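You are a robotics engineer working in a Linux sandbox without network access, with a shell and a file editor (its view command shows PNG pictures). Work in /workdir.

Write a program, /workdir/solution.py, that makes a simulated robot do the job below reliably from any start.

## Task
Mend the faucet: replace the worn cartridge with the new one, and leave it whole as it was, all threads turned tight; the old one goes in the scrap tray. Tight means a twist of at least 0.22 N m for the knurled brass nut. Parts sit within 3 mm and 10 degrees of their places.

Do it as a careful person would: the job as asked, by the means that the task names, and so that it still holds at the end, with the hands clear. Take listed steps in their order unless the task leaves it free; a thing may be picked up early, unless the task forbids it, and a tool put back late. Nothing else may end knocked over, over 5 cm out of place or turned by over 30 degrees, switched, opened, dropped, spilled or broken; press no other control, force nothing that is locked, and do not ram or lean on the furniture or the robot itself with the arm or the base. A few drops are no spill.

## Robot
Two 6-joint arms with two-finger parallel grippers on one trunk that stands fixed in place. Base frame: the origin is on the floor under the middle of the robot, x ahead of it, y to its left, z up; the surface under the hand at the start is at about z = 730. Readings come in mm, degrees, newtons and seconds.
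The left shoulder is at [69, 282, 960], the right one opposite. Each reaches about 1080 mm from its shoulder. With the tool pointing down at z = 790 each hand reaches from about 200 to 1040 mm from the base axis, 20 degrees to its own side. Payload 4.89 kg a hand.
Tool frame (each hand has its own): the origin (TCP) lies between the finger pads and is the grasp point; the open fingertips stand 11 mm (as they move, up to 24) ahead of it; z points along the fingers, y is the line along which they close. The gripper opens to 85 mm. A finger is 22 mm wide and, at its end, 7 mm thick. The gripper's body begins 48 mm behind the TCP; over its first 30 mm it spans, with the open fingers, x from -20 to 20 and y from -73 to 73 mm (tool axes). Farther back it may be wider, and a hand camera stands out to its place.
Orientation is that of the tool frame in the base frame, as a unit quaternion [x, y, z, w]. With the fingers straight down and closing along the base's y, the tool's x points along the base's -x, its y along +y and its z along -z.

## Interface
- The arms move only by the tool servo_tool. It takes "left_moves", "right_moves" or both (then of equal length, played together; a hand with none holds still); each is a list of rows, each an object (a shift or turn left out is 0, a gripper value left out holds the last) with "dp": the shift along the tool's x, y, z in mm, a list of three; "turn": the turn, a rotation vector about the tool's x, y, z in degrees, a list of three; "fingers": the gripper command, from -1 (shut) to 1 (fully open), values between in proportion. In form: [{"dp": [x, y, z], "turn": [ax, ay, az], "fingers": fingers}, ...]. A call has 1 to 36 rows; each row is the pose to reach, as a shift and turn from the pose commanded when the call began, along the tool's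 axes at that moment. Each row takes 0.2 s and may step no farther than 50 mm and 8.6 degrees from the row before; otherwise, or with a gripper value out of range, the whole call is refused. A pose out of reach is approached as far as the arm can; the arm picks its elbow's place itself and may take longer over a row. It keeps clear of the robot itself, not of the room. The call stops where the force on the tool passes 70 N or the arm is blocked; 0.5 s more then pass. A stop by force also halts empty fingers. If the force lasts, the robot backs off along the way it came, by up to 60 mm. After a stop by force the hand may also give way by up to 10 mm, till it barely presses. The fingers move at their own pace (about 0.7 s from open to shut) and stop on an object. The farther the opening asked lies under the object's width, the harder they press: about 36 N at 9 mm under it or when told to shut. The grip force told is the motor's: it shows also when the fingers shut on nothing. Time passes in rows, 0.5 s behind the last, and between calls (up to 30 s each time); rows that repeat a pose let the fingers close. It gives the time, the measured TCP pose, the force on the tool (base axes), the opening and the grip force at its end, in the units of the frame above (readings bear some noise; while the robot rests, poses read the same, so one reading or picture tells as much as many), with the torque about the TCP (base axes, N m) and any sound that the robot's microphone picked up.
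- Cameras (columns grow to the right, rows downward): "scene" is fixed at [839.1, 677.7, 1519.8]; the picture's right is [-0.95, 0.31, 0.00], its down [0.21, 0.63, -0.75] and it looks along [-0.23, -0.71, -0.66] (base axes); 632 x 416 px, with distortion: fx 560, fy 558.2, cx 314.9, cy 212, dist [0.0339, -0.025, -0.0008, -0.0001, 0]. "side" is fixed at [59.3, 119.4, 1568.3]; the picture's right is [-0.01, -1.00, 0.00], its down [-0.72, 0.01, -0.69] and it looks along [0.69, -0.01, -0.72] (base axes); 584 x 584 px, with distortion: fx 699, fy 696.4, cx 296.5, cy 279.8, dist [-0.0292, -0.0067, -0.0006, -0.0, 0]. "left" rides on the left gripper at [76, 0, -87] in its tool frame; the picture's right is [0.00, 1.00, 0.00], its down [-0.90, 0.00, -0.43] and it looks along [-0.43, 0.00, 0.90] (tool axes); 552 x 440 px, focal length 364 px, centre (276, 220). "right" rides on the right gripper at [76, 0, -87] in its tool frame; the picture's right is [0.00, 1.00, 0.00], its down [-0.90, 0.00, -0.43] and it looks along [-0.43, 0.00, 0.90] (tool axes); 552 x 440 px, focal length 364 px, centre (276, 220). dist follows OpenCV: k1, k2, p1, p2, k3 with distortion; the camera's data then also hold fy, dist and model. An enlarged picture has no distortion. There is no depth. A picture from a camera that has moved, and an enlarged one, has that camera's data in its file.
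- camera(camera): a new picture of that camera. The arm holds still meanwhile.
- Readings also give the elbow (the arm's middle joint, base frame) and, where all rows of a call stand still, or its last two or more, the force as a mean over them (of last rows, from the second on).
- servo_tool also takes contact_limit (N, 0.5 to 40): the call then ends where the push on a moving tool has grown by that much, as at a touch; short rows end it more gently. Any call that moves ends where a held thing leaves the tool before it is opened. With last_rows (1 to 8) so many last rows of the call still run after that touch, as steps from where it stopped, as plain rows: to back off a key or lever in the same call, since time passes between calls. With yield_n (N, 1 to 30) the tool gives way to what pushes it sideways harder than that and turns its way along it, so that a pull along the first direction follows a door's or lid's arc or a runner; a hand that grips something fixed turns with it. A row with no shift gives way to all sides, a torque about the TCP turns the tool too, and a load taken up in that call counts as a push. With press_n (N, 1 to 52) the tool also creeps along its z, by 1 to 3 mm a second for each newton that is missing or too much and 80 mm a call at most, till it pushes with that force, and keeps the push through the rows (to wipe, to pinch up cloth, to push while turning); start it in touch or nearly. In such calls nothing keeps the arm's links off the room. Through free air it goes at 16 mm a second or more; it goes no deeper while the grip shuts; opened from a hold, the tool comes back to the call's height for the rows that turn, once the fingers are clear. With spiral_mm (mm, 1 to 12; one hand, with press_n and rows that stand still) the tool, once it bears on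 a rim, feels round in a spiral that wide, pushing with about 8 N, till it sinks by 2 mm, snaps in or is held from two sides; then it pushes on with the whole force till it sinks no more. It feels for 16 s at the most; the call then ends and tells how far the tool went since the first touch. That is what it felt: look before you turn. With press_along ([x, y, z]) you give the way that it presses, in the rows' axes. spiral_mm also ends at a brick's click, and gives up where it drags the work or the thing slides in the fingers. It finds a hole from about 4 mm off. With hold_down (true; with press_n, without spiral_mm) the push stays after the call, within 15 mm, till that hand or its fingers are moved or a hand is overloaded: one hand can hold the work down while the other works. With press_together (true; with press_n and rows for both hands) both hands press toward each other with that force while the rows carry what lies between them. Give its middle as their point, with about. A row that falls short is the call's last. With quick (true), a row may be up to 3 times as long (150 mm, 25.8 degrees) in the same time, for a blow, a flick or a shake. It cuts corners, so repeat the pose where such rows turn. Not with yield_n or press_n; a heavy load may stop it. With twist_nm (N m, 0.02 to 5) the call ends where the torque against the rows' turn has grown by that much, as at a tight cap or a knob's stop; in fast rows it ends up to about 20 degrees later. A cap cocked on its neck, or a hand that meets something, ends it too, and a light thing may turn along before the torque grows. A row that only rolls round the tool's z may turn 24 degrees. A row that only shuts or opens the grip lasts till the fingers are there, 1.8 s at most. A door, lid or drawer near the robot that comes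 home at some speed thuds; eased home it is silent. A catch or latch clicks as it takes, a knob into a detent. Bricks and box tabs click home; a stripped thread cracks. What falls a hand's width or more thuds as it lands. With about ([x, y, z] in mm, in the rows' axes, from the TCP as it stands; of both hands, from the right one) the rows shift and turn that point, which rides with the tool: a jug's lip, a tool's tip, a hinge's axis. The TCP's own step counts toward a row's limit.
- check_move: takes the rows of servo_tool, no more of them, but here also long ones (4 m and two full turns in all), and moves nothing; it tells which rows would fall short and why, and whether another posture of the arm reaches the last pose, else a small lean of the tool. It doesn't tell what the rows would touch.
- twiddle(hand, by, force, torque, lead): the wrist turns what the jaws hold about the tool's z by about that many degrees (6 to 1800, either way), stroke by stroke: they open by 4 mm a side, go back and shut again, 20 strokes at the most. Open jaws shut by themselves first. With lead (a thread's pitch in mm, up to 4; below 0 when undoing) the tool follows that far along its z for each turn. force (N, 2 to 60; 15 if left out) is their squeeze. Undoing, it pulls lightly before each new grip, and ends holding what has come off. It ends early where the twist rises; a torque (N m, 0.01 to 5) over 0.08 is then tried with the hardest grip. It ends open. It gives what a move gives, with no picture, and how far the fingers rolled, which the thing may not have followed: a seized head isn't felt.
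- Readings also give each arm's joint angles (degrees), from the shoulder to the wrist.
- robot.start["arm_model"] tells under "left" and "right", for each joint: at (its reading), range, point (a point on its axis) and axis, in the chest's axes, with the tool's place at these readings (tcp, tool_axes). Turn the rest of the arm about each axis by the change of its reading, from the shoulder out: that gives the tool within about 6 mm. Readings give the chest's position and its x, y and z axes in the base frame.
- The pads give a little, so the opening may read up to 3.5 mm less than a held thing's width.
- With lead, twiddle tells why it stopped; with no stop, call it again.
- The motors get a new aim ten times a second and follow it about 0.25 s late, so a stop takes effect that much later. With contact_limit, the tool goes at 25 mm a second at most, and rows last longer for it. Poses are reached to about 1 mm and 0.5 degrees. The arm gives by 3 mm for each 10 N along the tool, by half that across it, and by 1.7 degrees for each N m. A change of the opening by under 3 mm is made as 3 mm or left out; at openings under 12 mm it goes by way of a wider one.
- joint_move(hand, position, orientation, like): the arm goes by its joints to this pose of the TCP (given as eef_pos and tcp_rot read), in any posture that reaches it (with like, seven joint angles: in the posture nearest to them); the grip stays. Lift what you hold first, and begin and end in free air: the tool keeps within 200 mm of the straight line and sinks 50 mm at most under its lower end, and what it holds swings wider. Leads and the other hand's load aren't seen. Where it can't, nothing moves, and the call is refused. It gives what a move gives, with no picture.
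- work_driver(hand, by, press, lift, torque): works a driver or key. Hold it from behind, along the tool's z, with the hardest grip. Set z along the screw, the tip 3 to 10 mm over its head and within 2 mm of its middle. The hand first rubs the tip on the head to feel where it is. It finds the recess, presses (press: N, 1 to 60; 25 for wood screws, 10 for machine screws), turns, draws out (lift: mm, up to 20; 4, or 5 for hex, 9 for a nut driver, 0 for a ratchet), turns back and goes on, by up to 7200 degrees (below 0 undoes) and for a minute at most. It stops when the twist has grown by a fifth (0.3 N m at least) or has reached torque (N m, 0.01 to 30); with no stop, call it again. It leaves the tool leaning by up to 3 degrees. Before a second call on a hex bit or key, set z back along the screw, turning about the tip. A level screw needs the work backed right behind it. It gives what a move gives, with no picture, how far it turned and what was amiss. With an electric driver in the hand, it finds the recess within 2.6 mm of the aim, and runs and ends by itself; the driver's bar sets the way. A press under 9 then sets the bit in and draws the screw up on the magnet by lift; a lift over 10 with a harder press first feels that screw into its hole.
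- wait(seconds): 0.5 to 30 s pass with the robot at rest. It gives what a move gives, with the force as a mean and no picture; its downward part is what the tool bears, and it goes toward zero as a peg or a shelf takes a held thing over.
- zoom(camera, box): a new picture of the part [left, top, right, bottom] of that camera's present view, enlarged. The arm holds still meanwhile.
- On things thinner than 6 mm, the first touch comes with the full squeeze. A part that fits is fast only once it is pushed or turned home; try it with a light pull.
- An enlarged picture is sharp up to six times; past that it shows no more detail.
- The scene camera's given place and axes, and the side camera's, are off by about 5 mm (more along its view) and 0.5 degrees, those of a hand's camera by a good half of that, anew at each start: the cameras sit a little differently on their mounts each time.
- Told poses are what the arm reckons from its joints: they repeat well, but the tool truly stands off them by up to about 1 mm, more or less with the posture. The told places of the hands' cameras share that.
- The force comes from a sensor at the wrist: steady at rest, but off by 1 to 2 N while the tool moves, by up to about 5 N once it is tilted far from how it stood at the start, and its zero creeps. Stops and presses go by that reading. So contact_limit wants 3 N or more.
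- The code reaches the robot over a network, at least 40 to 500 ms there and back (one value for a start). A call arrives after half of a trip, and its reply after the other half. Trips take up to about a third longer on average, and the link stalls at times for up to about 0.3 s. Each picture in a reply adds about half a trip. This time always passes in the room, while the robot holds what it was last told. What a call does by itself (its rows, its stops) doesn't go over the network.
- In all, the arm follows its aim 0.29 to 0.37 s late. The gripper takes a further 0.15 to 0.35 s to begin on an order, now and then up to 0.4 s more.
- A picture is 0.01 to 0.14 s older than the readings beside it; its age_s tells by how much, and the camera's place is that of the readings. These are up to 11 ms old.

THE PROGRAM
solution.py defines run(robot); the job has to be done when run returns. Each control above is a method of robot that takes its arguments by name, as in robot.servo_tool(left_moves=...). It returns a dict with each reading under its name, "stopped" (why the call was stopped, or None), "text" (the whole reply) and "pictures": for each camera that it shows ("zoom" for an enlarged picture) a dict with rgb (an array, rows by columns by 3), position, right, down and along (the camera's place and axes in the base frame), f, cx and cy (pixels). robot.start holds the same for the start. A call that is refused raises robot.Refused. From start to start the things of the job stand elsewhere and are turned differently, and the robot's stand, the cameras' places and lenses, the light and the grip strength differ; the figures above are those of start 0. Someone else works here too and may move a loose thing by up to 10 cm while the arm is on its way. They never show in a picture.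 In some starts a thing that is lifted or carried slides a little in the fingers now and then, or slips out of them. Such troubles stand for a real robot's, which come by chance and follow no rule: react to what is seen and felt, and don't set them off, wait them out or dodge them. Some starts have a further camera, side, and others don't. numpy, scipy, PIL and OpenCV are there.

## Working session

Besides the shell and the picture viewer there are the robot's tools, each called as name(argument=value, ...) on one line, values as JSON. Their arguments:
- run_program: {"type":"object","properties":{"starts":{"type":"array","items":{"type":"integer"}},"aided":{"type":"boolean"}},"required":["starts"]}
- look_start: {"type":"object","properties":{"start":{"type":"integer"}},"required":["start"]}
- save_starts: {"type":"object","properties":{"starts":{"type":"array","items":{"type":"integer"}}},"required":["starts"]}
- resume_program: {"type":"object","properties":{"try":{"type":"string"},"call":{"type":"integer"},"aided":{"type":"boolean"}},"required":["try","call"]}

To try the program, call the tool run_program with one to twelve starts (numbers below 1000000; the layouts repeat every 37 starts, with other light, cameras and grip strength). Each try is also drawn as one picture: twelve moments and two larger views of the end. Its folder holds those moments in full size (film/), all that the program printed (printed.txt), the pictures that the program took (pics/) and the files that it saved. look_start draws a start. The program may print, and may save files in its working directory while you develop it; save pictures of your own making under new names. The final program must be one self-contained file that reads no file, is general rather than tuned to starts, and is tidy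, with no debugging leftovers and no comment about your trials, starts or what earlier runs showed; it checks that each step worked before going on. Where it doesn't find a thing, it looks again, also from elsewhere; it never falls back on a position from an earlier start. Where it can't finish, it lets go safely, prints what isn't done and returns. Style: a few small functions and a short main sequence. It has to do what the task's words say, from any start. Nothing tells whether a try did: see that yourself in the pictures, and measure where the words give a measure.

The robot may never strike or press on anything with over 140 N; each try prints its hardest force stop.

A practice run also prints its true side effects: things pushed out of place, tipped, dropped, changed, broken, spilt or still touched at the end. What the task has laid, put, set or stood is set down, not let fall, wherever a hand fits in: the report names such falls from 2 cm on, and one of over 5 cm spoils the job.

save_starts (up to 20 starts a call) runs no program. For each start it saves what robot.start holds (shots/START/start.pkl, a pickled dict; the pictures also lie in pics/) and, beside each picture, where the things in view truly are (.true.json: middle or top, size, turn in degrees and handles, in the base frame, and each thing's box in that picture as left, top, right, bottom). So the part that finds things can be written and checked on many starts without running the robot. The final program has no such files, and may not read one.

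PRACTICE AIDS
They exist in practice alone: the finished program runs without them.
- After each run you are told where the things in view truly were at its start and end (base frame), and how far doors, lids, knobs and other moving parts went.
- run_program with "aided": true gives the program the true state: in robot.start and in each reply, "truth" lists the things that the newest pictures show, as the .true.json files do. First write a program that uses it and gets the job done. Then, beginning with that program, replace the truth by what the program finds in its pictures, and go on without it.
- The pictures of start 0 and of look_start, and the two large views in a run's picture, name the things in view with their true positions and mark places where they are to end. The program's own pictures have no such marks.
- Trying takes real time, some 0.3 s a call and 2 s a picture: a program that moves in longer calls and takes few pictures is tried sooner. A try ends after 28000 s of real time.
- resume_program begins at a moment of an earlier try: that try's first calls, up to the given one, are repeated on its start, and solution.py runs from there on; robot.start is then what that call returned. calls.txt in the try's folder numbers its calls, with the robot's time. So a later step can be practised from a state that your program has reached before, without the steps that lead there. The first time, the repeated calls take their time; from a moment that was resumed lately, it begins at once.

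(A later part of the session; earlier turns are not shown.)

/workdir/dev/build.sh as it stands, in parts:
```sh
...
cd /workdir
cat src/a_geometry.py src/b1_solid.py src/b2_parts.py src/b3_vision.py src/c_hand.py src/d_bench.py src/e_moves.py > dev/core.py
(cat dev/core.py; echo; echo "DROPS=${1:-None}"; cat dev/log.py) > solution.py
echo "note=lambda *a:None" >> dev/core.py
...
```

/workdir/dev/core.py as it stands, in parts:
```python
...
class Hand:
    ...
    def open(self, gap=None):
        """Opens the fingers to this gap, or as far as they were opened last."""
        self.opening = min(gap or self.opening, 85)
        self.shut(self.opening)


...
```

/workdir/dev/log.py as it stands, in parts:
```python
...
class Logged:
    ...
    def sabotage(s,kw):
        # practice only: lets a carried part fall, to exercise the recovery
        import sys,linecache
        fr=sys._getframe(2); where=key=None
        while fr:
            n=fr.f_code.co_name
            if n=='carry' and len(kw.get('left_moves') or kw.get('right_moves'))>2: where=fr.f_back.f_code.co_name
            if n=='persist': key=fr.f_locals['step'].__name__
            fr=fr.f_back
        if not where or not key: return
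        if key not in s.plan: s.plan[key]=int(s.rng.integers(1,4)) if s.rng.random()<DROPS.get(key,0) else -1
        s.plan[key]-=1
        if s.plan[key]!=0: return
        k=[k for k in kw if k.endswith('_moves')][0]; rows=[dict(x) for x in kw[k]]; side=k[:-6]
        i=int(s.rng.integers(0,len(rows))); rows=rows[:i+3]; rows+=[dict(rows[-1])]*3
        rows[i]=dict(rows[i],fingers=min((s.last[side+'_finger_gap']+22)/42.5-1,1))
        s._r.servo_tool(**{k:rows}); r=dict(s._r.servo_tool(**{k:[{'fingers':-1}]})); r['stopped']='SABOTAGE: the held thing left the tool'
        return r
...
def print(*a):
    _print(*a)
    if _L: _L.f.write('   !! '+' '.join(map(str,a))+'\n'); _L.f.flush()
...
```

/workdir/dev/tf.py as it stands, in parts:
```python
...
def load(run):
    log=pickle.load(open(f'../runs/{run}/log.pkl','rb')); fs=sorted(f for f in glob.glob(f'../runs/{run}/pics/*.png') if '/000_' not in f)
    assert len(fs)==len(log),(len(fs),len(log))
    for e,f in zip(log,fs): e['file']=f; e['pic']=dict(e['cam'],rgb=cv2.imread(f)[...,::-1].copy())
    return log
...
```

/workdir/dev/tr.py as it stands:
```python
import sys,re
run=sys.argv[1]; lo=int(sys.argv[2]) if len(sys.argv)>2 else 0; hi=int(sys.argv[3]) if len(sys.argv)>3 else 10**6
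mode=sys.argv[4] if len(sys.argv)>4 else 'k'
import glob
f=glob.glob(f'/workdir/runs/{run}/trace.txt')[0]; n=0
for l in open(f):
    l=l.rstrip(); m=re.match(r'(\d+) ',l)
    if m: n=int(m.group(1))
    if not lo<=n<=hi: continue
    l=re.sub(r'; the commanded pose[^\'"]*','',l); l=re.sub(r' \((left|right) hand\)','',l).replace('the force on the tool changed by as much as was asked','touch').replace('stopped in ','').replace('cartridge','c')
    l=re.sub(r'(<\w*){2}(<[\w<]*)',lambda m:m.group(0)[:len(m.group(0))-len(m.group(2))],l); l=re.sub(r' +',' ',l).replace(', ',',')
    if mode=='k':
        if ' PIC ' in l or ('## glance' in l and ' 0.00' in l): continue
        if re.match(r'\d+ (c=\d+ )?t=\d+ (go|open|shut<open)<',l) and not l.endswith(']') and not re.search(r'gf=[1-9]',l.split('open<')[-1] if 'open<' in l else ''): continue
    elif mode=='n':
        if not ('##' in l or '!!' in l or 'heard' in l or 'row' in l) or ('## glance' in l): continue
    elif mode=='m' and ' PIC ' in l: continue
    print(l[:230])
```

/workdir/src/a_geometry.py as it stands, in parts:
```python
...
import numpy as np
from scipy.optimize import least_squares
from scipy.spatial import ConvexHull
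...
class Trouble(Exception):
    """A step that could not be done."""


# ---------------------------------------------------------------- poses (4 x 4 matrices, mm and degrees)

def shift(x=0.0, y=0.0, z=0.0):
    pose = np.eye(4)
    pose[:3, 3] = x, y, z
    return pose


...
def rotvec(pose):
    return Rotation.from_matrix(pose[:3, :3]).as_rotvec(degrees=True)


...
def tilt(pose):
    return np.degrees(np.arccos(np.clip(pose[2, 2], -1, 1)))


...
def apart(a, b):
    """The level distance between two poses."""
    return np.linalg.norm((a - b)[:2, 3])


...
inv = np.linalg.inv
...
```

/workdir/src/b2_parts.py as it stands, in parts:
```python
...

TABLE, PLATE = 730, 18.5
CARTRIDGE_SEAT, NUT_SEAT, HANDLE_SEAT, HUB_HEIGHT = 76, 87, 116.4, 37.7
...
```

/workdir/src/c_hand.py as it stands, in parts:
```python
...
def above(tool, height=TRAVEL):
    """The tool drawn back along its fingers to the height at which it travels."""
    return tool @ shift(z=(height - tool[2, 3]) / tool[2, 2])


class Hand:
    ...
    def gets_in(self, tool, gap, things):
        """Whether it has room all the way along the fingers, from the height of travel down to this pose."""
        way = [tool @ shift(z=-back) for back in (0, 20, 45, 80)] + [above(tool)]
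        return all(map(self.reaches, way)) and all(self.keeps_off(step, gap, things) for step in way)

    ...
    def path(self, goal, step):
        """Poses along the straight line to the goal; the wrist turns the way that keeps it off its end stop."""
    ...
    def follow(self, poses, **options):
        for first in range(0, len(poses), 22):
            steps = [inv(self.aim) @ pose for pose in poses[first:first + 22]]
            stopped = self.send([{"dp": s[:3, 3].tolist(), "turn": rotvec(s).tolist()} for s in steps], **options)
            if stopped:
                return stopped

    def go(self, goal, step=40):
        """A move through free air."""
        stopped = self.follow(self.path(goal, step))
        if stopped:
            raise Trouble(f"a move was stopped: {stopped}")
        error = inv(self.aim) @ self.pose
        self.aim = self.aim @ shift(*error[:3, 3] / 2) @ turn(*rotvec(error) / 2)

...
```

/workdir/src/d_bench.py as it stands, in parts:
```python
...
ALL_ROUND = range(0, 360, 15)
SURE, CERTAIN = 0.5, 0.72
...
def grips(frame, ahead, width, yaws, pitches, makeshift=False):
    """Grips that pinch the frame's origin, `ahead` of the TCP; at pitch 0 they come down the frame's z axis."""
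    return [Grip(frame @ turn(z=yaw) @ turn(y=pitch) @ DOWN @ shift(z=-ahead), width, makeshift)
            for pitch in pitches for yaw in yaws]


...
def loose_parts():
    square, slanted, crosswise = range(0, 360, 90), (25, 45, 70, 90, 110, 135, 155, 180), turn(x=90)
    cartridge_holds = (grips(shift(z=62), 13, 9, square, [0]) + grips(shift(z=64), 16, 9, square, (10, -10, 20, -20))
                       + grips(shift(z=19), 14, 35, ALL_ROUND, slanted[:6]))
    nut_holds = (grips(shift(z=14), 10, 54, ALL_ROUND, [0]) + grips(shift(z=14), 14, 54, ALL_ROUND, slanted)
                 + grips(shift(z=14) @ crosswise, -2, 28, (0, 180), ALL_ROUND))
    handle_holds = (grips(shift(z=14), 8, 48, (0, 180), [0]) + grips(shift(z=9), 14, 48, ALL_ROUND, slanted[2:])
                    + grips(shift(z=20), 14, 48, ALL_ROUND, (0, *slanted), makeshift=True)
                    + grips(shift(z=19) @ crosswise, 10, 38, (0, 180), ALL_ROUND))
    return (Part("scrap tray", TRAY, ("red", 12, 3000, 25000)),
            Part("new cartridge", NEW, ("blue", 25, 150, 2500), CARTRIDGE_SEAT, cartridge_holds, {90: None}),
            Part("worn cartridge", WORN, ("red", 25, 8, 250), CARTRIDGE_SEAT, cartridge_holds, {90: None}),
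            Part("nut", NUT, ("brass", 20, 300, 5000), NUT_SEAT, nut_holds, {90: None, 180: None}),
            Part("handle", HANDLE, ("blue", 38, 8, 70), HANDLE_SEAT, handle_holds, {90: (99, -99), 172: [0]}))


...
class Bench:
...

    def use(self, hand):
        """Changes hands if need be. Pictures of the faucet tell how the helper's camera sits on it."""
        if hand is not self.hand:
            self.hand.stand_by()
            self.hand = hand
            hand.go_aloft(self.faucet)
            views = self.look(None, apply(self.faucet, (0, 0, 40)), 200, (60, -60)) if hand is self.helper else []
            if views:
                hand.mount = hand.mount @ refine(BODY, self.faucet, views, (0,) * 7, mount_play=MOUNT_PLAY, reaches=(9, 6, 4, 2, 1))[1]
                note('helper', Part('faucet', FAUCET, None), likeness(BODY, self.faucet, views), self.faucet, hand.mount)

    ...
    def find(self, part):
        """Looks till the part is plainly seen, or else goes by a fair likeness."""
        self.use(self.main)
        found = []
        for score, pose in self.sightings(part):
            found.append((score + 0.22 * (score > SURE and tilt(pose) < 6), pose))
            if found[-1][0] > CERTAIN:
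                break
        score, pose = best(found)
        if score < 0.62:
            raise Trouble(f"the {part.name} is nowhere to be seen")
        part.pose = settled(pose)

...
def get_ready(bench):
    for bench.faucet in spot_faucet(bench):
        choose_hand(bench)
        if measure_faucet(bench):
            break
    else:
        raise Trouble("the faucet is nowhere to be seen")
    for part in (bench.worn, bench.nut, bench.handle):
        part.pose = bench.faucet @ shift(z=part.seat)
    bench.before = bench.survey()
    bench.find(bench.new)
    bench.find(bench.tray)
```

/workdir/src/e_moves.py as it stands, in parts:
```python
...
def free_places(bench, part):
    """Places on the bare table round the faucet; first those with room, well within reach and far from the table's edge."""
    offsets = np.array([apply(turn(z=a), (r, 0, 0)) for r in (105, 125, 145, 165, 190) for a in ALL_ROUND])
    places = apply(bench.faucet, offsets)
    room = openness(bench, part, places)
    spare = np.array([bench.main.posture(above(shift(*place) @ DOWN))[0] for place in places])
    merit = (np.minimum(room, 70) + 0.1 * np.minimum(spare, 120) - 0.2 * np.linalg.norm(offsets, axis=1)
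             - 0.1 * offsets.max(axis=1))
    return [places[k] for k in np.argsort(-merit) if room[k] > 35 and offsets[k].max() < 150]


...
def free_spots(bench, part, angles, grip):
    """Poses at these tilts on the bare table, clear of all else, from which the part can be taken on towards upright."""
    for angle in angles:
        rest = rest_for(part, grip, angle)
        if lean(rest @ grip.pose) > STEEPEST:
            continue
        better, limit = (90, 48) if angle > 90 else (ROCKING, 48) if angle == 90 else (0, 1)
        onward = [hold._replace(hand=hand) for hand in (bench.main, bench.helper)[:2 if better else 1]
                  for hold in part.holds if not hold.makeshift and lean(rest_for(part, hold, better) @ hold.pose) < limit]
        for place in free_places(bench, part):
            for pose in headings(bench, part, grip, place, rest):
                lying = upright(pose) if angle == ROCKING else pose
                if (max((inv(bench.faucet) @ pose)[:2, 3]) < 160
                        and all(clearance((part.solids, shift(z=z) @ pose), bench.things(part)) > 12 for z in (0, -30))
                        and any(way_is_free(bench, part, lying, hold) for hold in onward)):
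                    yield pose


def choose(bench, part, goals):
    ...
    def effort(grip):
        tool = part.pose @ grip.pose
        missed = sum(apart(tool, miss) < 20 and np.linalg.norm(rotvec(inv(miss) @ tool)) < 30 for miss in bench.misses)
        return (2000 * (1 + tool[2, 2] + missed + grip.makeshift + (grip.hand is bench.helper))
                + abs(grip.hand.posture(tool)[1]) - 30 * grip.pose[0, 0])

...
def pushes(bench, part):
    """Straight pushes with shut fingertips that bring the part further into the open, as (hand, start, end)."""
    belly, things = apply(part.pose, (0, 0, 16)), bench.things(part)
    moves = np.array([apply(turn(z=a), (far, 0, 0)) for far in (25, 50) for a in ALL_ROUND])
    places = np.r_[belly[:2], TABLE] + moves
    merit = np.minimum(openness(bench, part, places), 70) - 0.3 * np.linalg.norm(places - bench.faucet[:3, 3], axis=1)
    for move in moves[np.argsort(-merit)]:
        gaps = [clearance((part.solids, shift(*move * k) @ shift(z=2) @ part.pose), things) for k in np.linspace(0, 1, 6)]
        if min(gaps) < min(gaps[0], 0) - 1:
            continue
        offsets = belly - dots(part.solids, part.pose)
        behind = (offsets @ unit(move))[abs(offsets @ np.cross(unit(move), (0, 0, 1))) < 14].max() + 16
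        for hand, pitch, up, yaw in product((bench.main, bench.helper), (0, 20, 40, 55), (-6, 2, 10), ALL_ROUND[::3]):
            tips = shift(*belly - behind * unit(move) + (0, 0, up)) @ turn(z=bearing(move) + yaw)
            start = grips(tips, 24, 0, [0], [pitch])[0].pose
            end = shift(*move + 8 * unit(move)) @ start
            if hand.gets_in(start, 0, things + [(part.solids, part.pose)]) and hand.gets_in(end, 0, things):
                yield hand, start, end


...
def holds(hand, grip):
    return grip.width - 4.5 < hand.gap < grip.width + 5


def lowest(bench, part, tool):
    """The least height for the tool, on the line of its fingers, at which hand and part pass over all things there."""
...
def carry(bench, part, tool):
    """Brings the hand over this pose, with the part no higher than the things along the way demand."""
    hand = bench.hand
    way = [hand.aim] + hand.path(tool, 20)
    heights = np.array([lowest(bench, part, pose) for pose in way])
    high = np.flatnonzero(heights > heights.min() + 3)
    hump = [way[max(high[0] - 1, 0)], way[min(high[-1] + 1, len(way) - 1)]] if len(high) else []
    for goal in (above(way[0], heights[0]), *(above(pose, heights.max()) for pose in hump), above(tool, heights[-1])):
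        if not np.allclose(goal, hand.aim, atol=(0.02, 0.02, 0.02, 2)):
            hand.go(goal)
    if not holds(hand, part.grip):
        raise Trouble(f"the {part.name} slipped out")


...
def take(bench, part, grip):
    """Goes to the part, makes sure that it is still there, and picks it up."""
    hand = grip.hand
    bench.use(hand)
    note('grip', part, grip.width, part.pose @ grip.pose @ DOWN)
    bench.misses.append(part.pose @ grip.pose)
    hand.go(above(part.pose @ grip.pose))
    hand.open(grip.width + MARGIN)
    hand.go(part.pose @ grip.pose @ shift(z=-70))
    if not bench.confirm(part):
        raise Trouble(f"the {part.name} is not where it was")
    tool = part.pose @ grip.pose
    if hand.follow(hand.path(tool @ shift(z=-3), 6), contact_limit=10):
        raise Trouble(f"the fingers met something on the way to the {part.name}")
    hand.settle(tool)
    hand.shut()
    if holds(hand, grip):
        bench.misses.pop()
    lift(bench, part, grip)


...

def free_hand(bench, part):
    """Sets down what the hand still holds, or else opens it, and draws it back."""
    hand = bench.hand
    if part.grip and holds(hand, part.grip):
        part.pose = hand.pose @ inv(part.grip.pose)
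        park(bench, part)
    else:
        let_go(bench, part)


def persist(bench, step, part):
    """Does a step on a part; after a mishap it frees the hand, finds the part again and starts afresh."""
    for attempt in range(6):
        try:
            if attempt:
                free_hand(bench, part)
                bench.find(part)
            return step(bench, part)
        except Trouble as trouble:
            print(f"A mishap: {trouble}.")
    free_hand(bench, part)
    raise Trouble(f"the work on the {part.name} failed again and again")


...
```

```bash
cd /workdir; python3 dev/tr.py 019_start26 193 330 n | grep -v 'measure\|confirm' | cut -c1-175 | head -36; echo; python3 dev/tr.py 019_start7 95 125 k | cut -c1-165 | grep -B5 -A2 '!! A' | head -20
```

```text
 !! A mishap: a move was stopped: SABOTAGE: the held thing left the tool.
 ## find new c 0.37 p=[661.8 58.6 833.8] yaw=-32.6 tilt=103.4 TRUE [680.0,45.0,768.0] -177 t90
 ## find new c 0.86 p=[645.1 42. 766.7] yaw=92.9 tilt=90.3 TRUE [680.0,45.0,768.0] -177 t90
 ## push new c 0.00 p=[639.7 75.8 783.2] yaw=45.0 tilt=160.0 d=[ 0. 58. 0.] r=[-0. -0. -0.] TRUE [680.0,45.0,768.0] -177 t90
 ## find new c 0.12 p=[670.9 -15.9 752.9] yaw=-49.4 tilt=86.2 TRUE [716.0,-17.0,746.0] 50 t90
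 ## find new c 0.80 p=[693.3 -43.1 746.1] yaw=-39.6 tilt=90.2 TRUE [716.0,-17.0,746.0] 50 t90
 ## push new c 0.00 p=[764.4 11.1 762.6] yaw=75.0 tilt=160.0 d=[-38.54 -41.01 14.03] r=[0. 0. 0.] TRUE [716.0,-17.0,746.0] 50 t90
 ## find new c 0.81 p=[673. -54.1 747.2] yaw=157.9 tilt=90.6 TRUE [687.0,-23.0,746.0] 67 t90
 ## push new c 0.00 p=[728.6 9.9 763.6] yaw=45.0 tilt=160.0 d=[-31.01 0. 11.29] r=[-0. -0. 0.] TRUE [687.0,-23.0,746.0] 67 t90
 ## find new c 0.82 p=[663. -63.9 746.5] yaw=153.7 tilt=87.7 TRUE [677.0,-33.0,746.0] 67 t90
 ## push new c 0.00 p=[695.1 -63. 770.9] yaw=-135.0 tilt=125.0 d=[ 13.38 23.33 -19.11] r=[ 0. -0. 0.] TRUE [677.0,-33.0,746.0] 67 t90
266 c=190 t=720 go<push_free<move_aside l p=[541.0,-205.3,968.8] F=[0.3,-0.3,0.8] Tz=0.05 gap=85.1 gf=0.0 q7=100.1 ['left hand out of reach,approached as far as the arm can: r
 !! A mishap: a move was stopped: out of reach.
 ## find new c 0.73 p=[663. -63.3 746. ] yaw=-19.1 tilt=85.0 TRUE [677.0,-33.0,746.0] 67 t90
 ## push new c 0.00 p=[696.3 -62.5 771.2] yaw=-135.0 tilt=125.0 d=[ 13.38 23.33 -19.11] r=[ 0. -0. 0.] TRUE [677.0,-33.0,746.0] 67 t90
274 c=216 t=763 go<push_free<move_aside l p=[539.7,-206.9,967.6] F=[0.5,-0.2,0.0] Tz=0.05 gap=85.1 gf=0.1 q7=71.3 ['left hand out of reach,approached as far as the arm can: ro
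 !! A mishap: a move was stopped: out of reach.
 ## find new c 0.72 p=[663. -63.4 746.7] yaw=149.8 tilt=85.1 TRUE [677.0,-33.0,746.0] 67 t90
 ## push new c 0.00 p=[695. -62.5 771.8] yaw=-135.0 tilt=125.0 d=[ 13.38 23.33 -19.11] r=[ 0. -0. 0.] TRUE [677.0,-33.0,746.0] 67 t90
283 c=241 t=806 go<push_free<move_aside l p=[537.2,-208.7,967.1] F=[0.7,-0.1,-0.1] Tz=0.08 gap=85.1 gf=0.0 q7=73.7 ['left hand out of reach,approached as far as the arm can: r
 !! A mishap: a move was stopped: out of reach.
 ## find new c 0.75 p=[662.6 -64.4 746.3] yaw=157.0 tilt=89.8 TRUE [677.0,-33.0,746.0] 67 t90
 ## push new c 0.00 p=[697.4 -60.5 766.8] yaw=-135.0 tilt=140.0 d=[ 17.88 23.33 -15. ] r=[ 0. 0. -0.] TRUE [677.0,-33.0,746.0] 67 t90
 ## find new c 0.84 p=[633.5 -56.8 746.5] yaw=-34.8 tilt=89.7 TRUE [654.0,-29.0,746.0] 55 t90
 ## push new c 0.00 p=[620.4 -16.8 779.1] yaw=-105.0 tilt=160.0 d=[ 38.54 -41.01 -14.03] r=[ 0. -0. 0.] TRUE [654.0,-29.0,746.0] 55 t90
 ## find new c 0.82 p=[669. -82.9 746.9] yaw=-12.0 tilt=89.6 TRUE [677.0,-49.0,746.0] 77 t90
 ## push new c 0.00 p=[699.5 -78.1 775.4] yaw=-135.0 tilt=140.0 d=[ 17.88 23.33 -15. ] r=[ 0. 0. -0.] TRUE [677.0,-49.0,746.0] 77 t90
 ## find new c 0.88 p=[646.7 -82. 745.9] yaw=164.2 tilt=88.6 TRUE [655.0,-49.0,746.0] 77 t90
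 ## grip new c 35.00 p=[648.9 -68.2 759.4] yaw=-101.4 tilt=21.8 TRUE [655.0,-49.0,746.0] 77 t90

 ## confirm nut 0.94 p=[853.9 106.7 730. ] yaw=-60.0 tilt=0.0 TRUE [854.0,108.0,744.0] -77 t0
 ## grip worn c 9.00 p=[791.5 -1.3 881. ] yaw=135.3 tilt=0.0
 ## confirm worn c 0.88 p=[791.6 -1. 806. ] yaw=135.2 tilt=0.0 TRUE [791.0,1.0,841.0] 135 t0
104 c=38 t=236 take<move_aside<fetch l p=[791.0,-1.1,883.8] F=[0.1,-0.4,0.4] Tz=0.0 gap=21.3 gf=0.1 q7=-23.9
107 c=38 t=239 shut<take<move_aside l p=[792.1,-1.1,880.6] F=[0.4,-0.3,0.4] Tz=-0.01 gap=8.7 gf=41.1 q7=-23.9
 !! A mishap: the worn c slipped out.
111 c=38 t=246 draw_back<let_go<free_hand l p=[791.9,-1.1,967.6] F=[0.1,-0.5,-1.2] Tz=-0.04 gap=20.7 gf=0.1 q7=-23.9
 ## find worn c 0.85 p=[782.9 -13.6 835.8] yaw=28.2 tilt=72.1 TRUE [801.0,15.0,847.0] 113 t72
```

```bash
cd /workdir; python3 dev/tr.py 019_start20 105 300 n | grep -v 'measure' | grep -v 'find worn c 0.[0-5]' | cut -c1-150 | head -24; python3 - <<'E'
import pickle
L=pickle.load(open('/workdir/runs/019_start20/log.pkl','rb')); seen=[]
for e in L:
    for t in e['truth'] or []:
        if 'breaker' in t['name'] and 'centre' in t:
            k=(t['name'][:4],*map(int,t['centre']),int(t['yaw']))
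            if not any(s[0]==k[0] and abs(s[1]-k[1])+abs(s[2]-k[2])<5 for s in seen):
                seen.append(k)
                if e['n']>40: print(e['n'],k)
E
python3 dev/tr.py 019_start20 440 545 n | grep -v 'measure\|find handle 0.[0-5]' | cut -c1-150 | head -24
```

```text
 !! A mishap: a move was stopped: SABOTAGE: the held thing left the tool.
 ## find worn c 0.70 p=[ 607.2 -566.8 747.3] yaw=-3.2 tilt=91.8 TRUE [607.0,-602.0,747.0] -94 t90
 ## find worn c 0.80 p=[ 607.4 -566.7 747.1] yaw=-1.4 tilt=91.5 TRUE [607.0,-602.0,747.0] -94 t90
 ## grip worn c 35.00 p=[ 607.1 -586.1 760.5] yaw=85.4 tilt=5.1 TRUE [607.0,-602.0,747.0] -94 t90
 ## confirm worn c 0.35 p=[ 606.9 -567.9 747.1] yaw=3.3 tilt=91.5 TRUE [607.0,-602.0,747.0] -94 t90
 !! A mishap: the worn c is not where it was.
 ## find worn c 0.78 p=[ 607.1 -566.8 747.1] yaw=-5.4 tilt=91.1 TRUE [607.0,-602.0,747.0] -94 t90
 ## grip worn c 35.00 p=[ 607.4 -586.1 760.7] yaw=86.0 tilt=6.9 TRUE [607.0,-602.0,747.0] -94 t90
 ## confirm worn c 0.20 p=[ 607.1 -566.9 747.1] yaw=-5.7 tilt=91.1 TRUE [607.0,-602.0,747.0] -94 t90
 !! A mishap: the worn c is not where it was.
 ## find worn c 0.72 p=[ 607.6 -566.8 746.1] yaw=-5.3 tilt=91.0 TRUE [607.0,-602.0,747.0] -94 t90
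 ## find worn c 0.75 p=[ 607.2 -566.8 746. ] yaw=-3.5 tilt=90.8 TRUE [607.0,-602.0,747.0] -94 t90
 ## grip worn c 35.00 p=[ 606.8 -586. 759.7] yaw=85.6 tilt=4.5 TRUE [607.0,-602.0,747.0] -94 t90
 ## confirm worn c 0.69 p=[ 607.1 -567.3 746. ] yaw=-3.3 tilt=90.8 TRUE [607.0,-602.0,747.0] -94 t90
251 c=439 t=819 go<carry<lift r p=[611.7,-588.0,864.7] F=[0.5,0.0,-0.2] Tz=0.03 gap=0.0 gf=26.7 q7=64.4 ['row 4: the held thing left the tool']
 !! A mishap: a move was stopped: row 4: the held thing left the tool
 ## find worn c 0.81 p=[ 693.5 -575.2 746.7] yaw=7.2 tilt=89.6 TRUE [700.0,-609.0,747.0] -83 t90
 ## push worn c 0.00 p=[ 705.1 -555.5 764.8] yaw=165.0 tilt=180.0 d=[ -0. -58. 0.] r=[-0. -0. 0.] TRUE [700.0,-609.0,747.0] -83 t90
 ## find worn c 0.80 p=[ 689. -625.3 745.7] yaw=169.3 tilt=89.6 TRUE [684.0,-659.0,747.0] -103 t90
 ## grip worn c 35.00 p=[ 687.4 -644.4 759.6] yaw=77.4 tilt=10.8 TRUE [684.0,-659.0,747.0] -103 t90
49 ('whit', 1030, -490, 764, -178)
49 ('wide', 1025, -600, 764, 179)
49 ('red ', 1030, -380, 764, 178)
447 ('blue', 930, -488, 764, 149)
 !! A mishap: a move was stopped: SABOTAGE: the held thing left the tool.
 ## find handle 0.87 p=[ 800.7 -427.9 730.5] yaw=139.6 tilt=0.4 TRUE [831.0,-452.0,758.0] 139 t0
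 ## grip handle 48.00 p=[ 800.5 -427.8 752. ] yaw=139.6 tilt=0.0 TRUE [831.0,-452.0,758.0] 139 t0
 ## confirm handle 0.87 p=[ 800.2 -427.4 730. ] yaw=139.6 tilt=0.0 TRUE [831.0,-452.0,758.0] 139 t0
473 c=545 t=1353 go<carry<put_on_faucet r p=[713.4,-464.4,911.9] F=[0.4,0.7,-0.5] Tz=0.0 gap=37.6 gf=0.0 q7=47.1 ['heard: thud','row 6: the held thing
 !! A mishap: a move was stopped: row 6: the held thing left the tool
 ## find handle 0.90 p=[ 712.2 -357.7 770.2] yaw=-79.2 tilt=176.3 TRUE [706.0,-318.0,745.0] 101 t176
 ## grip handle 48.00 p=[ 712.2 -358. 775.2] yaw=175.9 tilt=3.7 TRUE [706.0,-318.0,745.0] 101 t176
 ## confirm handle 0.80 p=[ 711.2 -356.9 770.2] yaw=-79.2 tilt=176.3 TRUE [706.0,-318.0,745.0] 101 t176
511 c=582 t=1461 feel<set_down<move_aside r p=[798.5,-510.8,779.2] F=[-0.9,0.4,0.6] Tz=0.04 gap=46.4 gf=36.3 q7=-90.8 ["row 12: touch's line,as far al
 ## find handle 0.85 p=[ 796.3 -510.4 770.3] yaw=0.4 tilt=172.1 TRUE [756.0,-510.0,748.0] -180 t172
 ## grip handle 48.00 p=[ 796.4 -500.5 771.2] yaw=-81.8 tilt=45.2 TRUE [756.0,-510.0,748.0] -180 t172
 ## confirm handle 0.84 p=[ 796.7 -509.6 770.3] yaw=0.4 tilt=172.1 TRUE [756.0,-510.0,748.0] -180 t172
530 c=595 t=1517 go<carry<set_down r p=[793.0,-387.1,900.2] F=[-1.6,1.2,-0.6] Tz=0.17 gap=1.1 gf=1.6 q7=-39.0 ['heard: thud','row 12: the held thing l
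 !! A mishap: a move was stopped: row 12: the held thing left the tool
 ## find handle 0.86 p=[ 744.3 -390.7 770.6] yaw=-22.8 tilt=172.4 TRUE [707.0,-374.0,748.0] 157 t172
 ## grip handle 48.00 p=[ 744.9 -391. 775.6] yaw=172.4 tilt=7.6 TRUE [707.0,-374.0,748.0] 157 t172
 ## confirm handle 0.83 p=[ 744.3 -390.7 770.6] yaw=-22.9 tilt=172.4 TRUE [707.0,-374.0,748.0] 157 t172
```

```bash
cd /workdir; python3 - <<'E'
def sub(f,a,b,n=1):
    s=open(f).read(); assert s.count(a)==n,(f,a,s.count(a)); open(f,'w').write(s.replace(a,b))
A='src/a_geometry.py'; C='src/c_hand.py'; D='src/d_bench.py'; E='src/e_moves.py'
sub(A,'''    """A step that could not be done."""
''','''    """A step that could not be done."""


class Lost(Trouble):
    """A thing that could not be found."""
''')
sub(A,"from scipy.optimize","from scipy.ndimage import maximum_filter1d\nfrom scipy.optimize")
sub(C,'''    def go(self, goal, step=40):
        """A move through free air."""
        stopped = self.follow(self.path(goal, step))
''','''    def go(self, goal, step=40, way=None):
        """A move through free air, straight or through the poses of this way."""
        stopped = self.follow(way or self.path(goal, step))
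''')
sub(D,'''            found.append((score + 0.22 * (score > SURE and tilt(pose) < 6), pose))
''','''            found.append((score + 0.2 * (part is self.tray), pose))
''')
sub(D,'''            raise Trouble(f"the {part.name} is nowhere to be seen")''','''            raise Lost(f"the {part.name} is nowhere to be seen")''')
sub(D,'''        raise Trouble("the faucet is nowhere to be seen")''','''        raise Lost("the faucet is nowhere to be seen")''')
sub(D,"+ grips(shift(z=19), 14, 35, ALL_ROUND, slanted[:6]))","+ grips(shift(z=19), 14, 35, ALL_ROUND, slanted[:6])\n                       + grips(shift(z=34.5) @ crosswise, 8, 69, (0, 180), ALL_ROUND, makeshift=True))")
sub(D,'''    def use(self, hand):''','''    def missed(self, tool):
        """How often a grip or a push from about this pose has come to nothing."""
        return sum(apart(tool, miss) < 20 and np.linalg.norm(rotvec(inv(miss) @ tool)) < 30 for miss in self.misses)

    def use(self, hand):''')
sub(E,'''        missed = sum(apart(tool, miss) < 20 and np.linalg.norm(rotvec(inv(miss) @ tool)) < 30 for miss in bench.misses)
        return (2000 * (1 + tool[2, 2] + missed + grip''','''        return (2000 * (1 + tool[2, 2] + bench.missed(tool) + grip''')
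sub(E,'''            if hand.gets_in(start, 0, things + [(part.solids, part.pose)]) and hand.gets_in(end, 0, things):''','''            if (not bench.missed(start) and hand.gets_in(start, 0, things + [(part.solids, part.pose)])
                    and hand.gets_in(end, 0, things)):''')
sub(E,'''    bench.use(hand)
    hand.go(above(start))''','''    bench.misses.append(start)
    bench.use(hand)
    hand.go(above(start))''')
sub(E,'''    merit = (np.minimum(room, 70) + 0.1 * np.minimum(spare, 120) - 0.2 * np.linalg.norm(offsets, axis=1)
             - 0.1 * offsets.max(axis=1))
    return [places[k] for k in np.argsort(-merit) if room[k] > 35 and offsets[k].max() < 150]''','''    edge = (TABLE_EDGES - offsets[:, :2]).min(axis=1)
    merit = (np.minimum(room, 70) + 0.1 * np.minimum(spare, 120) + 0.3 * np.minimum(edge, 190)
             - 0.2 * np.linalg.norm(offsets, axis=1))
    return [places[k] for k in np.argsort(-merit) if room[k] > 35 and edge[k] > 60]''')
sub(E,"if (max((inv(bench.faucet) @ pose)[:2, 3]) < 160","if (min(TABLE_EDGES - (inv(bench.faucet) @ pose)[:2, 3]) > 50")
sub('src/b2_parts.py',"TABLE, PLATE = 730, 18.5","TABLE, PLATE, TABLE_EDGES = 730, 18.5, (210, 235)")
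s=open(E).read(); a=s.index('    way = [hand.aim] + hand.path(tool, 20)'); b=s.index('    if not holds(hand, part.grip):',a)
s=s[:a]+'''    way = [hand.aim] + hand.path(tool, 14)
    steps = np.arange(len(way))
    needs = maximum_filter1d([lowest(bench, part, pose) for pose in way], 3)
    way = [above(pose, max(needs - 17 * abs(steps - step))) for step, pose in zip(steps, way)]
    if abs(way[0] - hand.aim).max() > 2:
        hand.go(way[0])
    if not np.allclose(way[0], way[-1], atol=(0.02, 0.02, 0.02, 2)):
        hand.go(way[-1], way=way[1:])
'''+s[b:]; open(E,'w').write(s)
s=open(E).read(); a=s.index('    for attempt in range(6):'); b=s.index('    free_hand(bench, part)\n    raise',a)
s=s[:a]+'''    mishaps = 0
    while mishaps < 8:
        try:
            if mishaps:
                free_hand(bench, part)
                bench.find(part)
            return step(bench, part)
        except Trouble as trouble:
            print(f"A mishap: {trouble}.")
            mishaps += 4 if isinstance(trouble, Lost) else 1
'''+s[b:]; open(E,'w').write(s)
s=open('dev/log.py').read()
s=s.replace("s._r.servo_tool(**{k:rows}); r=dict(s._r.servo_tool(**{k:[{'fingers':-1}]}));","r=dict(s._r.servo_tool(**{k:rows}));").replace("int(s.rng.integers(1,4))","int(s.rng.integers(1,3))")
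open('dev/log.py','w').write(s)
E
dev/build.sh; cd dev; (timeout 550 python3 tp.py $(seq 0 2 35) > o1.txt 2>&1 &  timeout 550 python3 tp.py $(seq 1 2 35) > o2.txt 2>&1; wait); cat o1.txt o2.txt | sed 's#/0/0##g; s/,t0//g; s/ | / /g' | cut -c1-70 | paste - - 
```

```text
1386 solution.py
0 l 48>37,-135 54>-143,-82 9 9 54 48 0.8s	2 l 48>38,-125 54>-143,-82 9 9 54 48 0.6s
4 l 48>-93,92 54>125,0 9 35/25/25 9 54 48 2.5s	6 l 48>38,-125 54>-143,-82 9 9 54 48 0.6s
8 l 48>37,-135 54>-143,-83 9 9 54 48 0.6s	10 r 48>37,-135 54>-126,72 9 9 54 48 0.6s
12 r 48>38,-125 54>-143,-83 9 9 54 48 0.6s	14 l 48>70,-121 54>-143,-83 9 9 54 48 0.6s
16 r 48>-106,-92 54>-126,72 9 9 54 48 0.6s	18 l 48>37,-135 54>125,0 9 9/20/20 9 54 48 0.9s
20 r 48>38,-125 54>-143,-83 9 9 54 48 0.6s	22 l 48>69,-111 54>-72,126 9 9 54 48 0.6s
24 l 48>37,-135 54>-143,-82 9 9 54 48 0.6s	26 l 48>37,-135 54>-108,-62 9 9 54 48 0.6s
28 l 48>37,-135 54>-126,-73 9 9 54 48 0.6s	30 l 48>-46,-152 54>-126,73 9 9 54 48 0.6s
32 r 48>-45,-143 54>38,-140 9 9 54 48 0.9s	34 r 48>38,-125 54>125,0 9 9 54 48 0.6s
1 l 48>70,-121 54>125,0 9 9 54 48 0.8s	3 l 48>37,-135 54>-143,-83 9 9 54 48 0.6s
5 r 48>38,125 54>126,72 9 9/20/20 35/25/25 9 54 48 3.9s	7 l 48>69,-131 54>73,126 9 9/10/10 9/20/20 9 54 48 1.3s
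9 l 48>37,-135 54>73,126 9 9/10/10 9/10/10 9 54 48 1.3s	11 l 48>79,-169 54>-126,-73 9 9 54 48 0.6s
13 r 48>99,152 54>121,32 9 9/10/10 9 54 48 2.2s	15 l 48>69,-131 54>-126,72 9 9 54 48 0.6s
17 l 48>37,-135 54>-126,72 9 9 54 48 0.6s	19 r 48>37,-115 54>125,0 9 9/10/10 9 54 48 1.2s
21 l 48>-93,92 54>125,0 9 9/10/10 9 54 48 1.8s	23 r 48>-89,82 54>0,125 9 9/10/10 9/10/10 9 54 48 1.6s
25 l 48>-93,92 54>-126,-72 9 9 54 48 0.6s	27 l 48>38,-125 54>-143,-83 9 9 54 48 0.5s
29 l 48>-106,-92 54>-49,-184 9 9 54 48 0.5s	31 l 48>37,-135 54>-143,-82 9 9 54 48 0.6s
33 l 48>59,-94 54>32,121 9 9 54 48 0.6s	35 l 48>69,-131 54>125,0 9 9/10/10 9 54 48 1.7s
```

```bash
cd /workdir; ls; cat dev/build.sh; wc -l src/*.py; cat src/a_geometry.py src/c_hand.py
```

```text
dev
old
pics
runs
shots
solution.py
src
start0
#!/bin/bash
cd /workdir
cat src/a_geometry.py src/b1_solid.py src/b2_parts.py src/b3_vision.py src/c_hand.py src/d_bench.py src/e_moves.py > dev/core.py
(cat dev/core.py; echo; echo "DROPS=${1:-None}"; cat dev/log.py) > solution.py
echo "note=lambda *a:None" >> dev/core.py
python3 -c "import solution" && wc -l solution.py
   77 src/a_geometry.py
   77 src/b1_solid.py
   54 src/b2_parts.py
  190 src/b3_vision.py
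  148 src/c_hand.py
  345 src/d_bench.py
  419 src/e_moves.py
 1310 total
from collections import namedtuple
from functools import cache, partial
from itertools import product

import cv2
import numpy as np
from scipy.ndimage import maximum_filter1d
from scipy.optimize import least_squares
from scipy.spatial import ConvexHull
from scipy.spatial.transform import Rotation


class Trouble(Exception):
    """A step that could not be done."""


class Lost(Trouble):
    """A thing that could not be found."""


# ---------------------------------------------------------------- poses (4 x 4 matrices, mm and degrees)

def shift(x=0.0, y=0.0, z=0.0):
    pose = np.eye(4)
    pose[:3, 3] = x, y, z
    return pose


def turn(x=0.0, y=0.0, z=0.0):
    pose = np.eye(4)
    pose[:3, :3] = Rotation.from_rotvec([x, y, z], degrees=True).as_matrix()
    return pose


def apply(pose, points):
    return np.asarray(points, float) @ pose[:3, :3].T + pose[:3, 3]


def rotvec(pose):
    return Rotation.from_matrix(pose[:3, :3]).as_rotvec(degrees=True)


def unit(v):
    return v / (np.linalg.norm(v, axis=-1, keepdims=True) + 1e-12)


def bearing(v):
    return np.degrees(np.arctan2(v[1], v[0]))


def tilt(pose):
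    return np.degrees(np.arccos(np.clip(pose[2, 2], -1, 1)))


def wrap(angle):
    return (angle + 180) % 360 - 180


def apart(a, b):
    """The level distance between two poses."""
    return np.linalg.norm((a - b)[:2, 3])


def at_height(pose, z):
    return shift(z=z - pose[2, 3]) @ pose


def best(scored):
    return max(scored, key=lambda item: item[0], default=(0, None))


def ranked(scored):
    return sorted(scored, key=lambda item: -item[0])


inv = np.linalg.inv
DOWN = turn(x=180)


# ---------------------------------------------------------------- one arm

TRAVEL, ALOFT = TABLE + 238, TABLE + 470


def above(tool, height=TRAVEL):
    """The tool drawn back along its fingers to the height at which it travels."""
    return tool @ shift(z=(height - tool[2, 3]) / tool[2, 2])


class Hand:
    """An arm with its gripper. It keeps the commanded pose, from which servo_tool counts its rows."""

    def __init__(self, robot, side):
        self.robot, self.side, self.told = robot, side, robot.start
        self.base = np.add(robot.start["chest position"], robot.start["arm_model"][side]["point"][0])
        self.aim, self.opening, self.heard, self.mount = self.pose, 85, "", np.eye(4)

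    def reading(self, name):
        return np.array(self.told[f"{self.side}_{name}"])

    @property
    def pose(self):
        pose = shift(*self.reading("eef_pos"))
        pose[:3, :3] = Rotation.from_quat(self.reading("tcp_rot")).as_matrix()
        return pose

    @property
    def gap(self):
        return float(self.reading("finger_gap"))

    def posture(self, pose):
        """For a tool pose: the reach to spare, the wrist's roll, the arm's bearing, and balls round the wrist."""
        side = 1 if self.side == "left" else -1
        wrist = pose[:3, 3] - 242 * pose[:3, 2]
        radius = np.linalg.norm((wrist - self.base)[:2])
        azimuth = bearing(wrist - self.base) + side * np.degrees(np.arcsin(134 / max(radius, 135)))
        out, across = turn(z=azimuth)[:3, :2].T
        link = unit(np.cross(pose[:3, 2], across))
        inner = wrist - 100 * link
        outer = inner + 127 * side * across
        spare = min(817 - np.hypot((inner - self.base) @ out, inner[2] - self.base[2]), radius - 300)
        roll = bearing([-link @ pose[:3, 0], -link @ pose[:3, 1]])
        return spare, roll, azimuth, np.c_[[wrist, inner, outer], [75, 70, 70]]

    def reaches(self, pose):
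        spare, roll = self.posture(pose)[:2]
        return spare > 12 and abs(roll) < 165

    def keeps_off(self, tool, gap, things, margin=2):
        balls = self.posture(tool)[3]
        return (dots(gripper(gap), tool)[:, 2].min() > TABLE + 1 and clearance((gripper(gap), tool), things) > margin
                and all((distance(balls[:, :3], *thing) > balls[:, 3]).all() for thing in things))

    def gets_in(self, tool, gap, things):
        """Whether it has room all the way along the fingers, from the height of travel down to this pose."""
        way = [tool @ shift(z=-back) for back in (0, 20, 45, 80)] + [above(tool)]
        return all(map(self.reaches, way)) and all(self.keeps_off(step, gap, things) for step in way)

    def rolled(self, pose, roll):
        """The pose turned about the fingers so that the wrist has this roll."""
        return pose @ turn(z=self.posture(pose)[1] - roll)

    def path(self, goal, step):
        """Poses along the straight line to the goal; the wrist turns the way that keeps it off its end stop."""
        ends = []
        for pose in (self.aim, goal):
            axis = np.cross([0, 0, -1], pose[:3, 2])
            lean = unit(axis) * np.degrees(np.arctan2(np.linalg.norm(axis), -pose[2, 2]))
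            yaw = bearing((turn(*-lean) @ pose)[:, 0])
            _, roll, azimuth, _ = self.posture(pose)
            middle = azimuth + 180 + roll
            ends.append(np.r_[pose[:3, 3], lean, middle + wrap(yaw - middle)])
        change = ends[1] - ends[0]
        count = int(1.5 * max(np.linalg.norm(change[:3]) / step, (np.linalg.norm(change[3:6]) + abs(change[6])) / 7.8)) + 1
        ease = np.arange(1, count + 1) / count
        places = ends[0] + np.outer(ease ** 2 * (3 - 2 * ease), change)
        return [shift(*p[:3]) @ turn(*p[3:6]) @ turn(z=p[6]) @ DOWN for p in places]

    def send(self, rows, **options):
        """One servo_tool call. Returns why it stopped early, or None."""
        self.told = self.robot.servo_tool(**{f"{self.side}_moves": rows}, **options)
        self.heard += self.told["text"].partition("heard:")[2]
        short = "out of reach" if "out of reach" in self.told["text"] else None
        stopped = self.told["stopped"] or short
        if stopped or "press_n" in options:
            self.aim = self.pose
        else:
            self.aim = self.aim @ shift(*rows[-1].get("dp", [])) @ turn(*rows[-1].get("turn", []))
        return stopped

    def follow(self, poses, **options):
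        for first in range(0, len(poses), 22):
            steps = [inv(self.aim) @ pose for pose in poses[first:first + 22]]
            stopped = self.send([{"dp": s[:3, 3].tolist(), "turn": rotvec(s).tolist()} for s in steps], **options)
            if stopped:
                return stopped

    def go(self, goal, step=40, way=None):
        """A move through free air, straight or through the poses of this way."""
        stopped = self.follow(way or self.path(goal, step))
        if stopped:
            raise Trouble(f"a move was stopped: {stopped}")
        error = inv(self.aim) @ self.pose
        self.aim = self.aim @ shift(*error[:3, 3] / 2) @ turn(*rotvec(error) / 2)

    def draw_back(self, height=TRAVEL):
        """Goes back along the fingers to this height, or as far as the arm reaches."""
        if self.aim[2, 3] < height:
            self.follow([pose for pose in self.path(above(self.aim, height), 40) if self.posture(pose)[0] > 0])

    def go_aloft(self, pose):
        """Goes high over the bench, as near to this place as the arm reaches there."""
        way = (pose[:3, 3] - self.base) * (1, 1, 0)
        place = shift(*self.base + unit(way) * np.clip(np.linalg.norm(way), 350, 700))
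        self.go(self.rolled(at_height(place, ALOFT) @ DOWN, 0))

    def stand_by(self):
        self.draw_back(TABLE + 350)
        self.go_aloft(self.aim)
        self.go_aloft(shift(*self.base) @ shift(x=350))

    def settle(self, goal):
        """A move through free air that ends as close to the goal as the joints' friction lets it."""
        for _ in range(4):
            self.go(goal)
            error = inv(goal) @ self.pose
            if np.linalg.norm(error[:3, 3]) < 0.6 and np.linalg.norm(rotvec(error)) < 0.6:
                return

    def feel(self, drop, limit=5):
        """Goes straight down until it touches, by `drop` at the most. Returns whether it touched."""
        depths = np.linspace(0, drop, int(abs(drop) / 3) + 2)[1:]
        return bool(self.follow([shift(z=-d) @ self.aim for d in depths], contact_limit=limit))

    def roll(self, angle, advance=0.0, step=20, **options):
        parts = np.linspace(0, 1, int(abs(angle) / step) + 2)[1:]
        return self.send([{"dp": [0, 0, advance * k], "turn": [0, 0, angle * k]} for k in parts], **options)

    def shut(self, gap=0):
        self.send([{"fingers": gap / 42.5 - 1}])

    def open(self, gap=None):
        """Opens the fingers to this gap, or as far as they were opened last."""
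        self.opening = min(gap or self.opening, 85)
        self.shut(self.opening)
```

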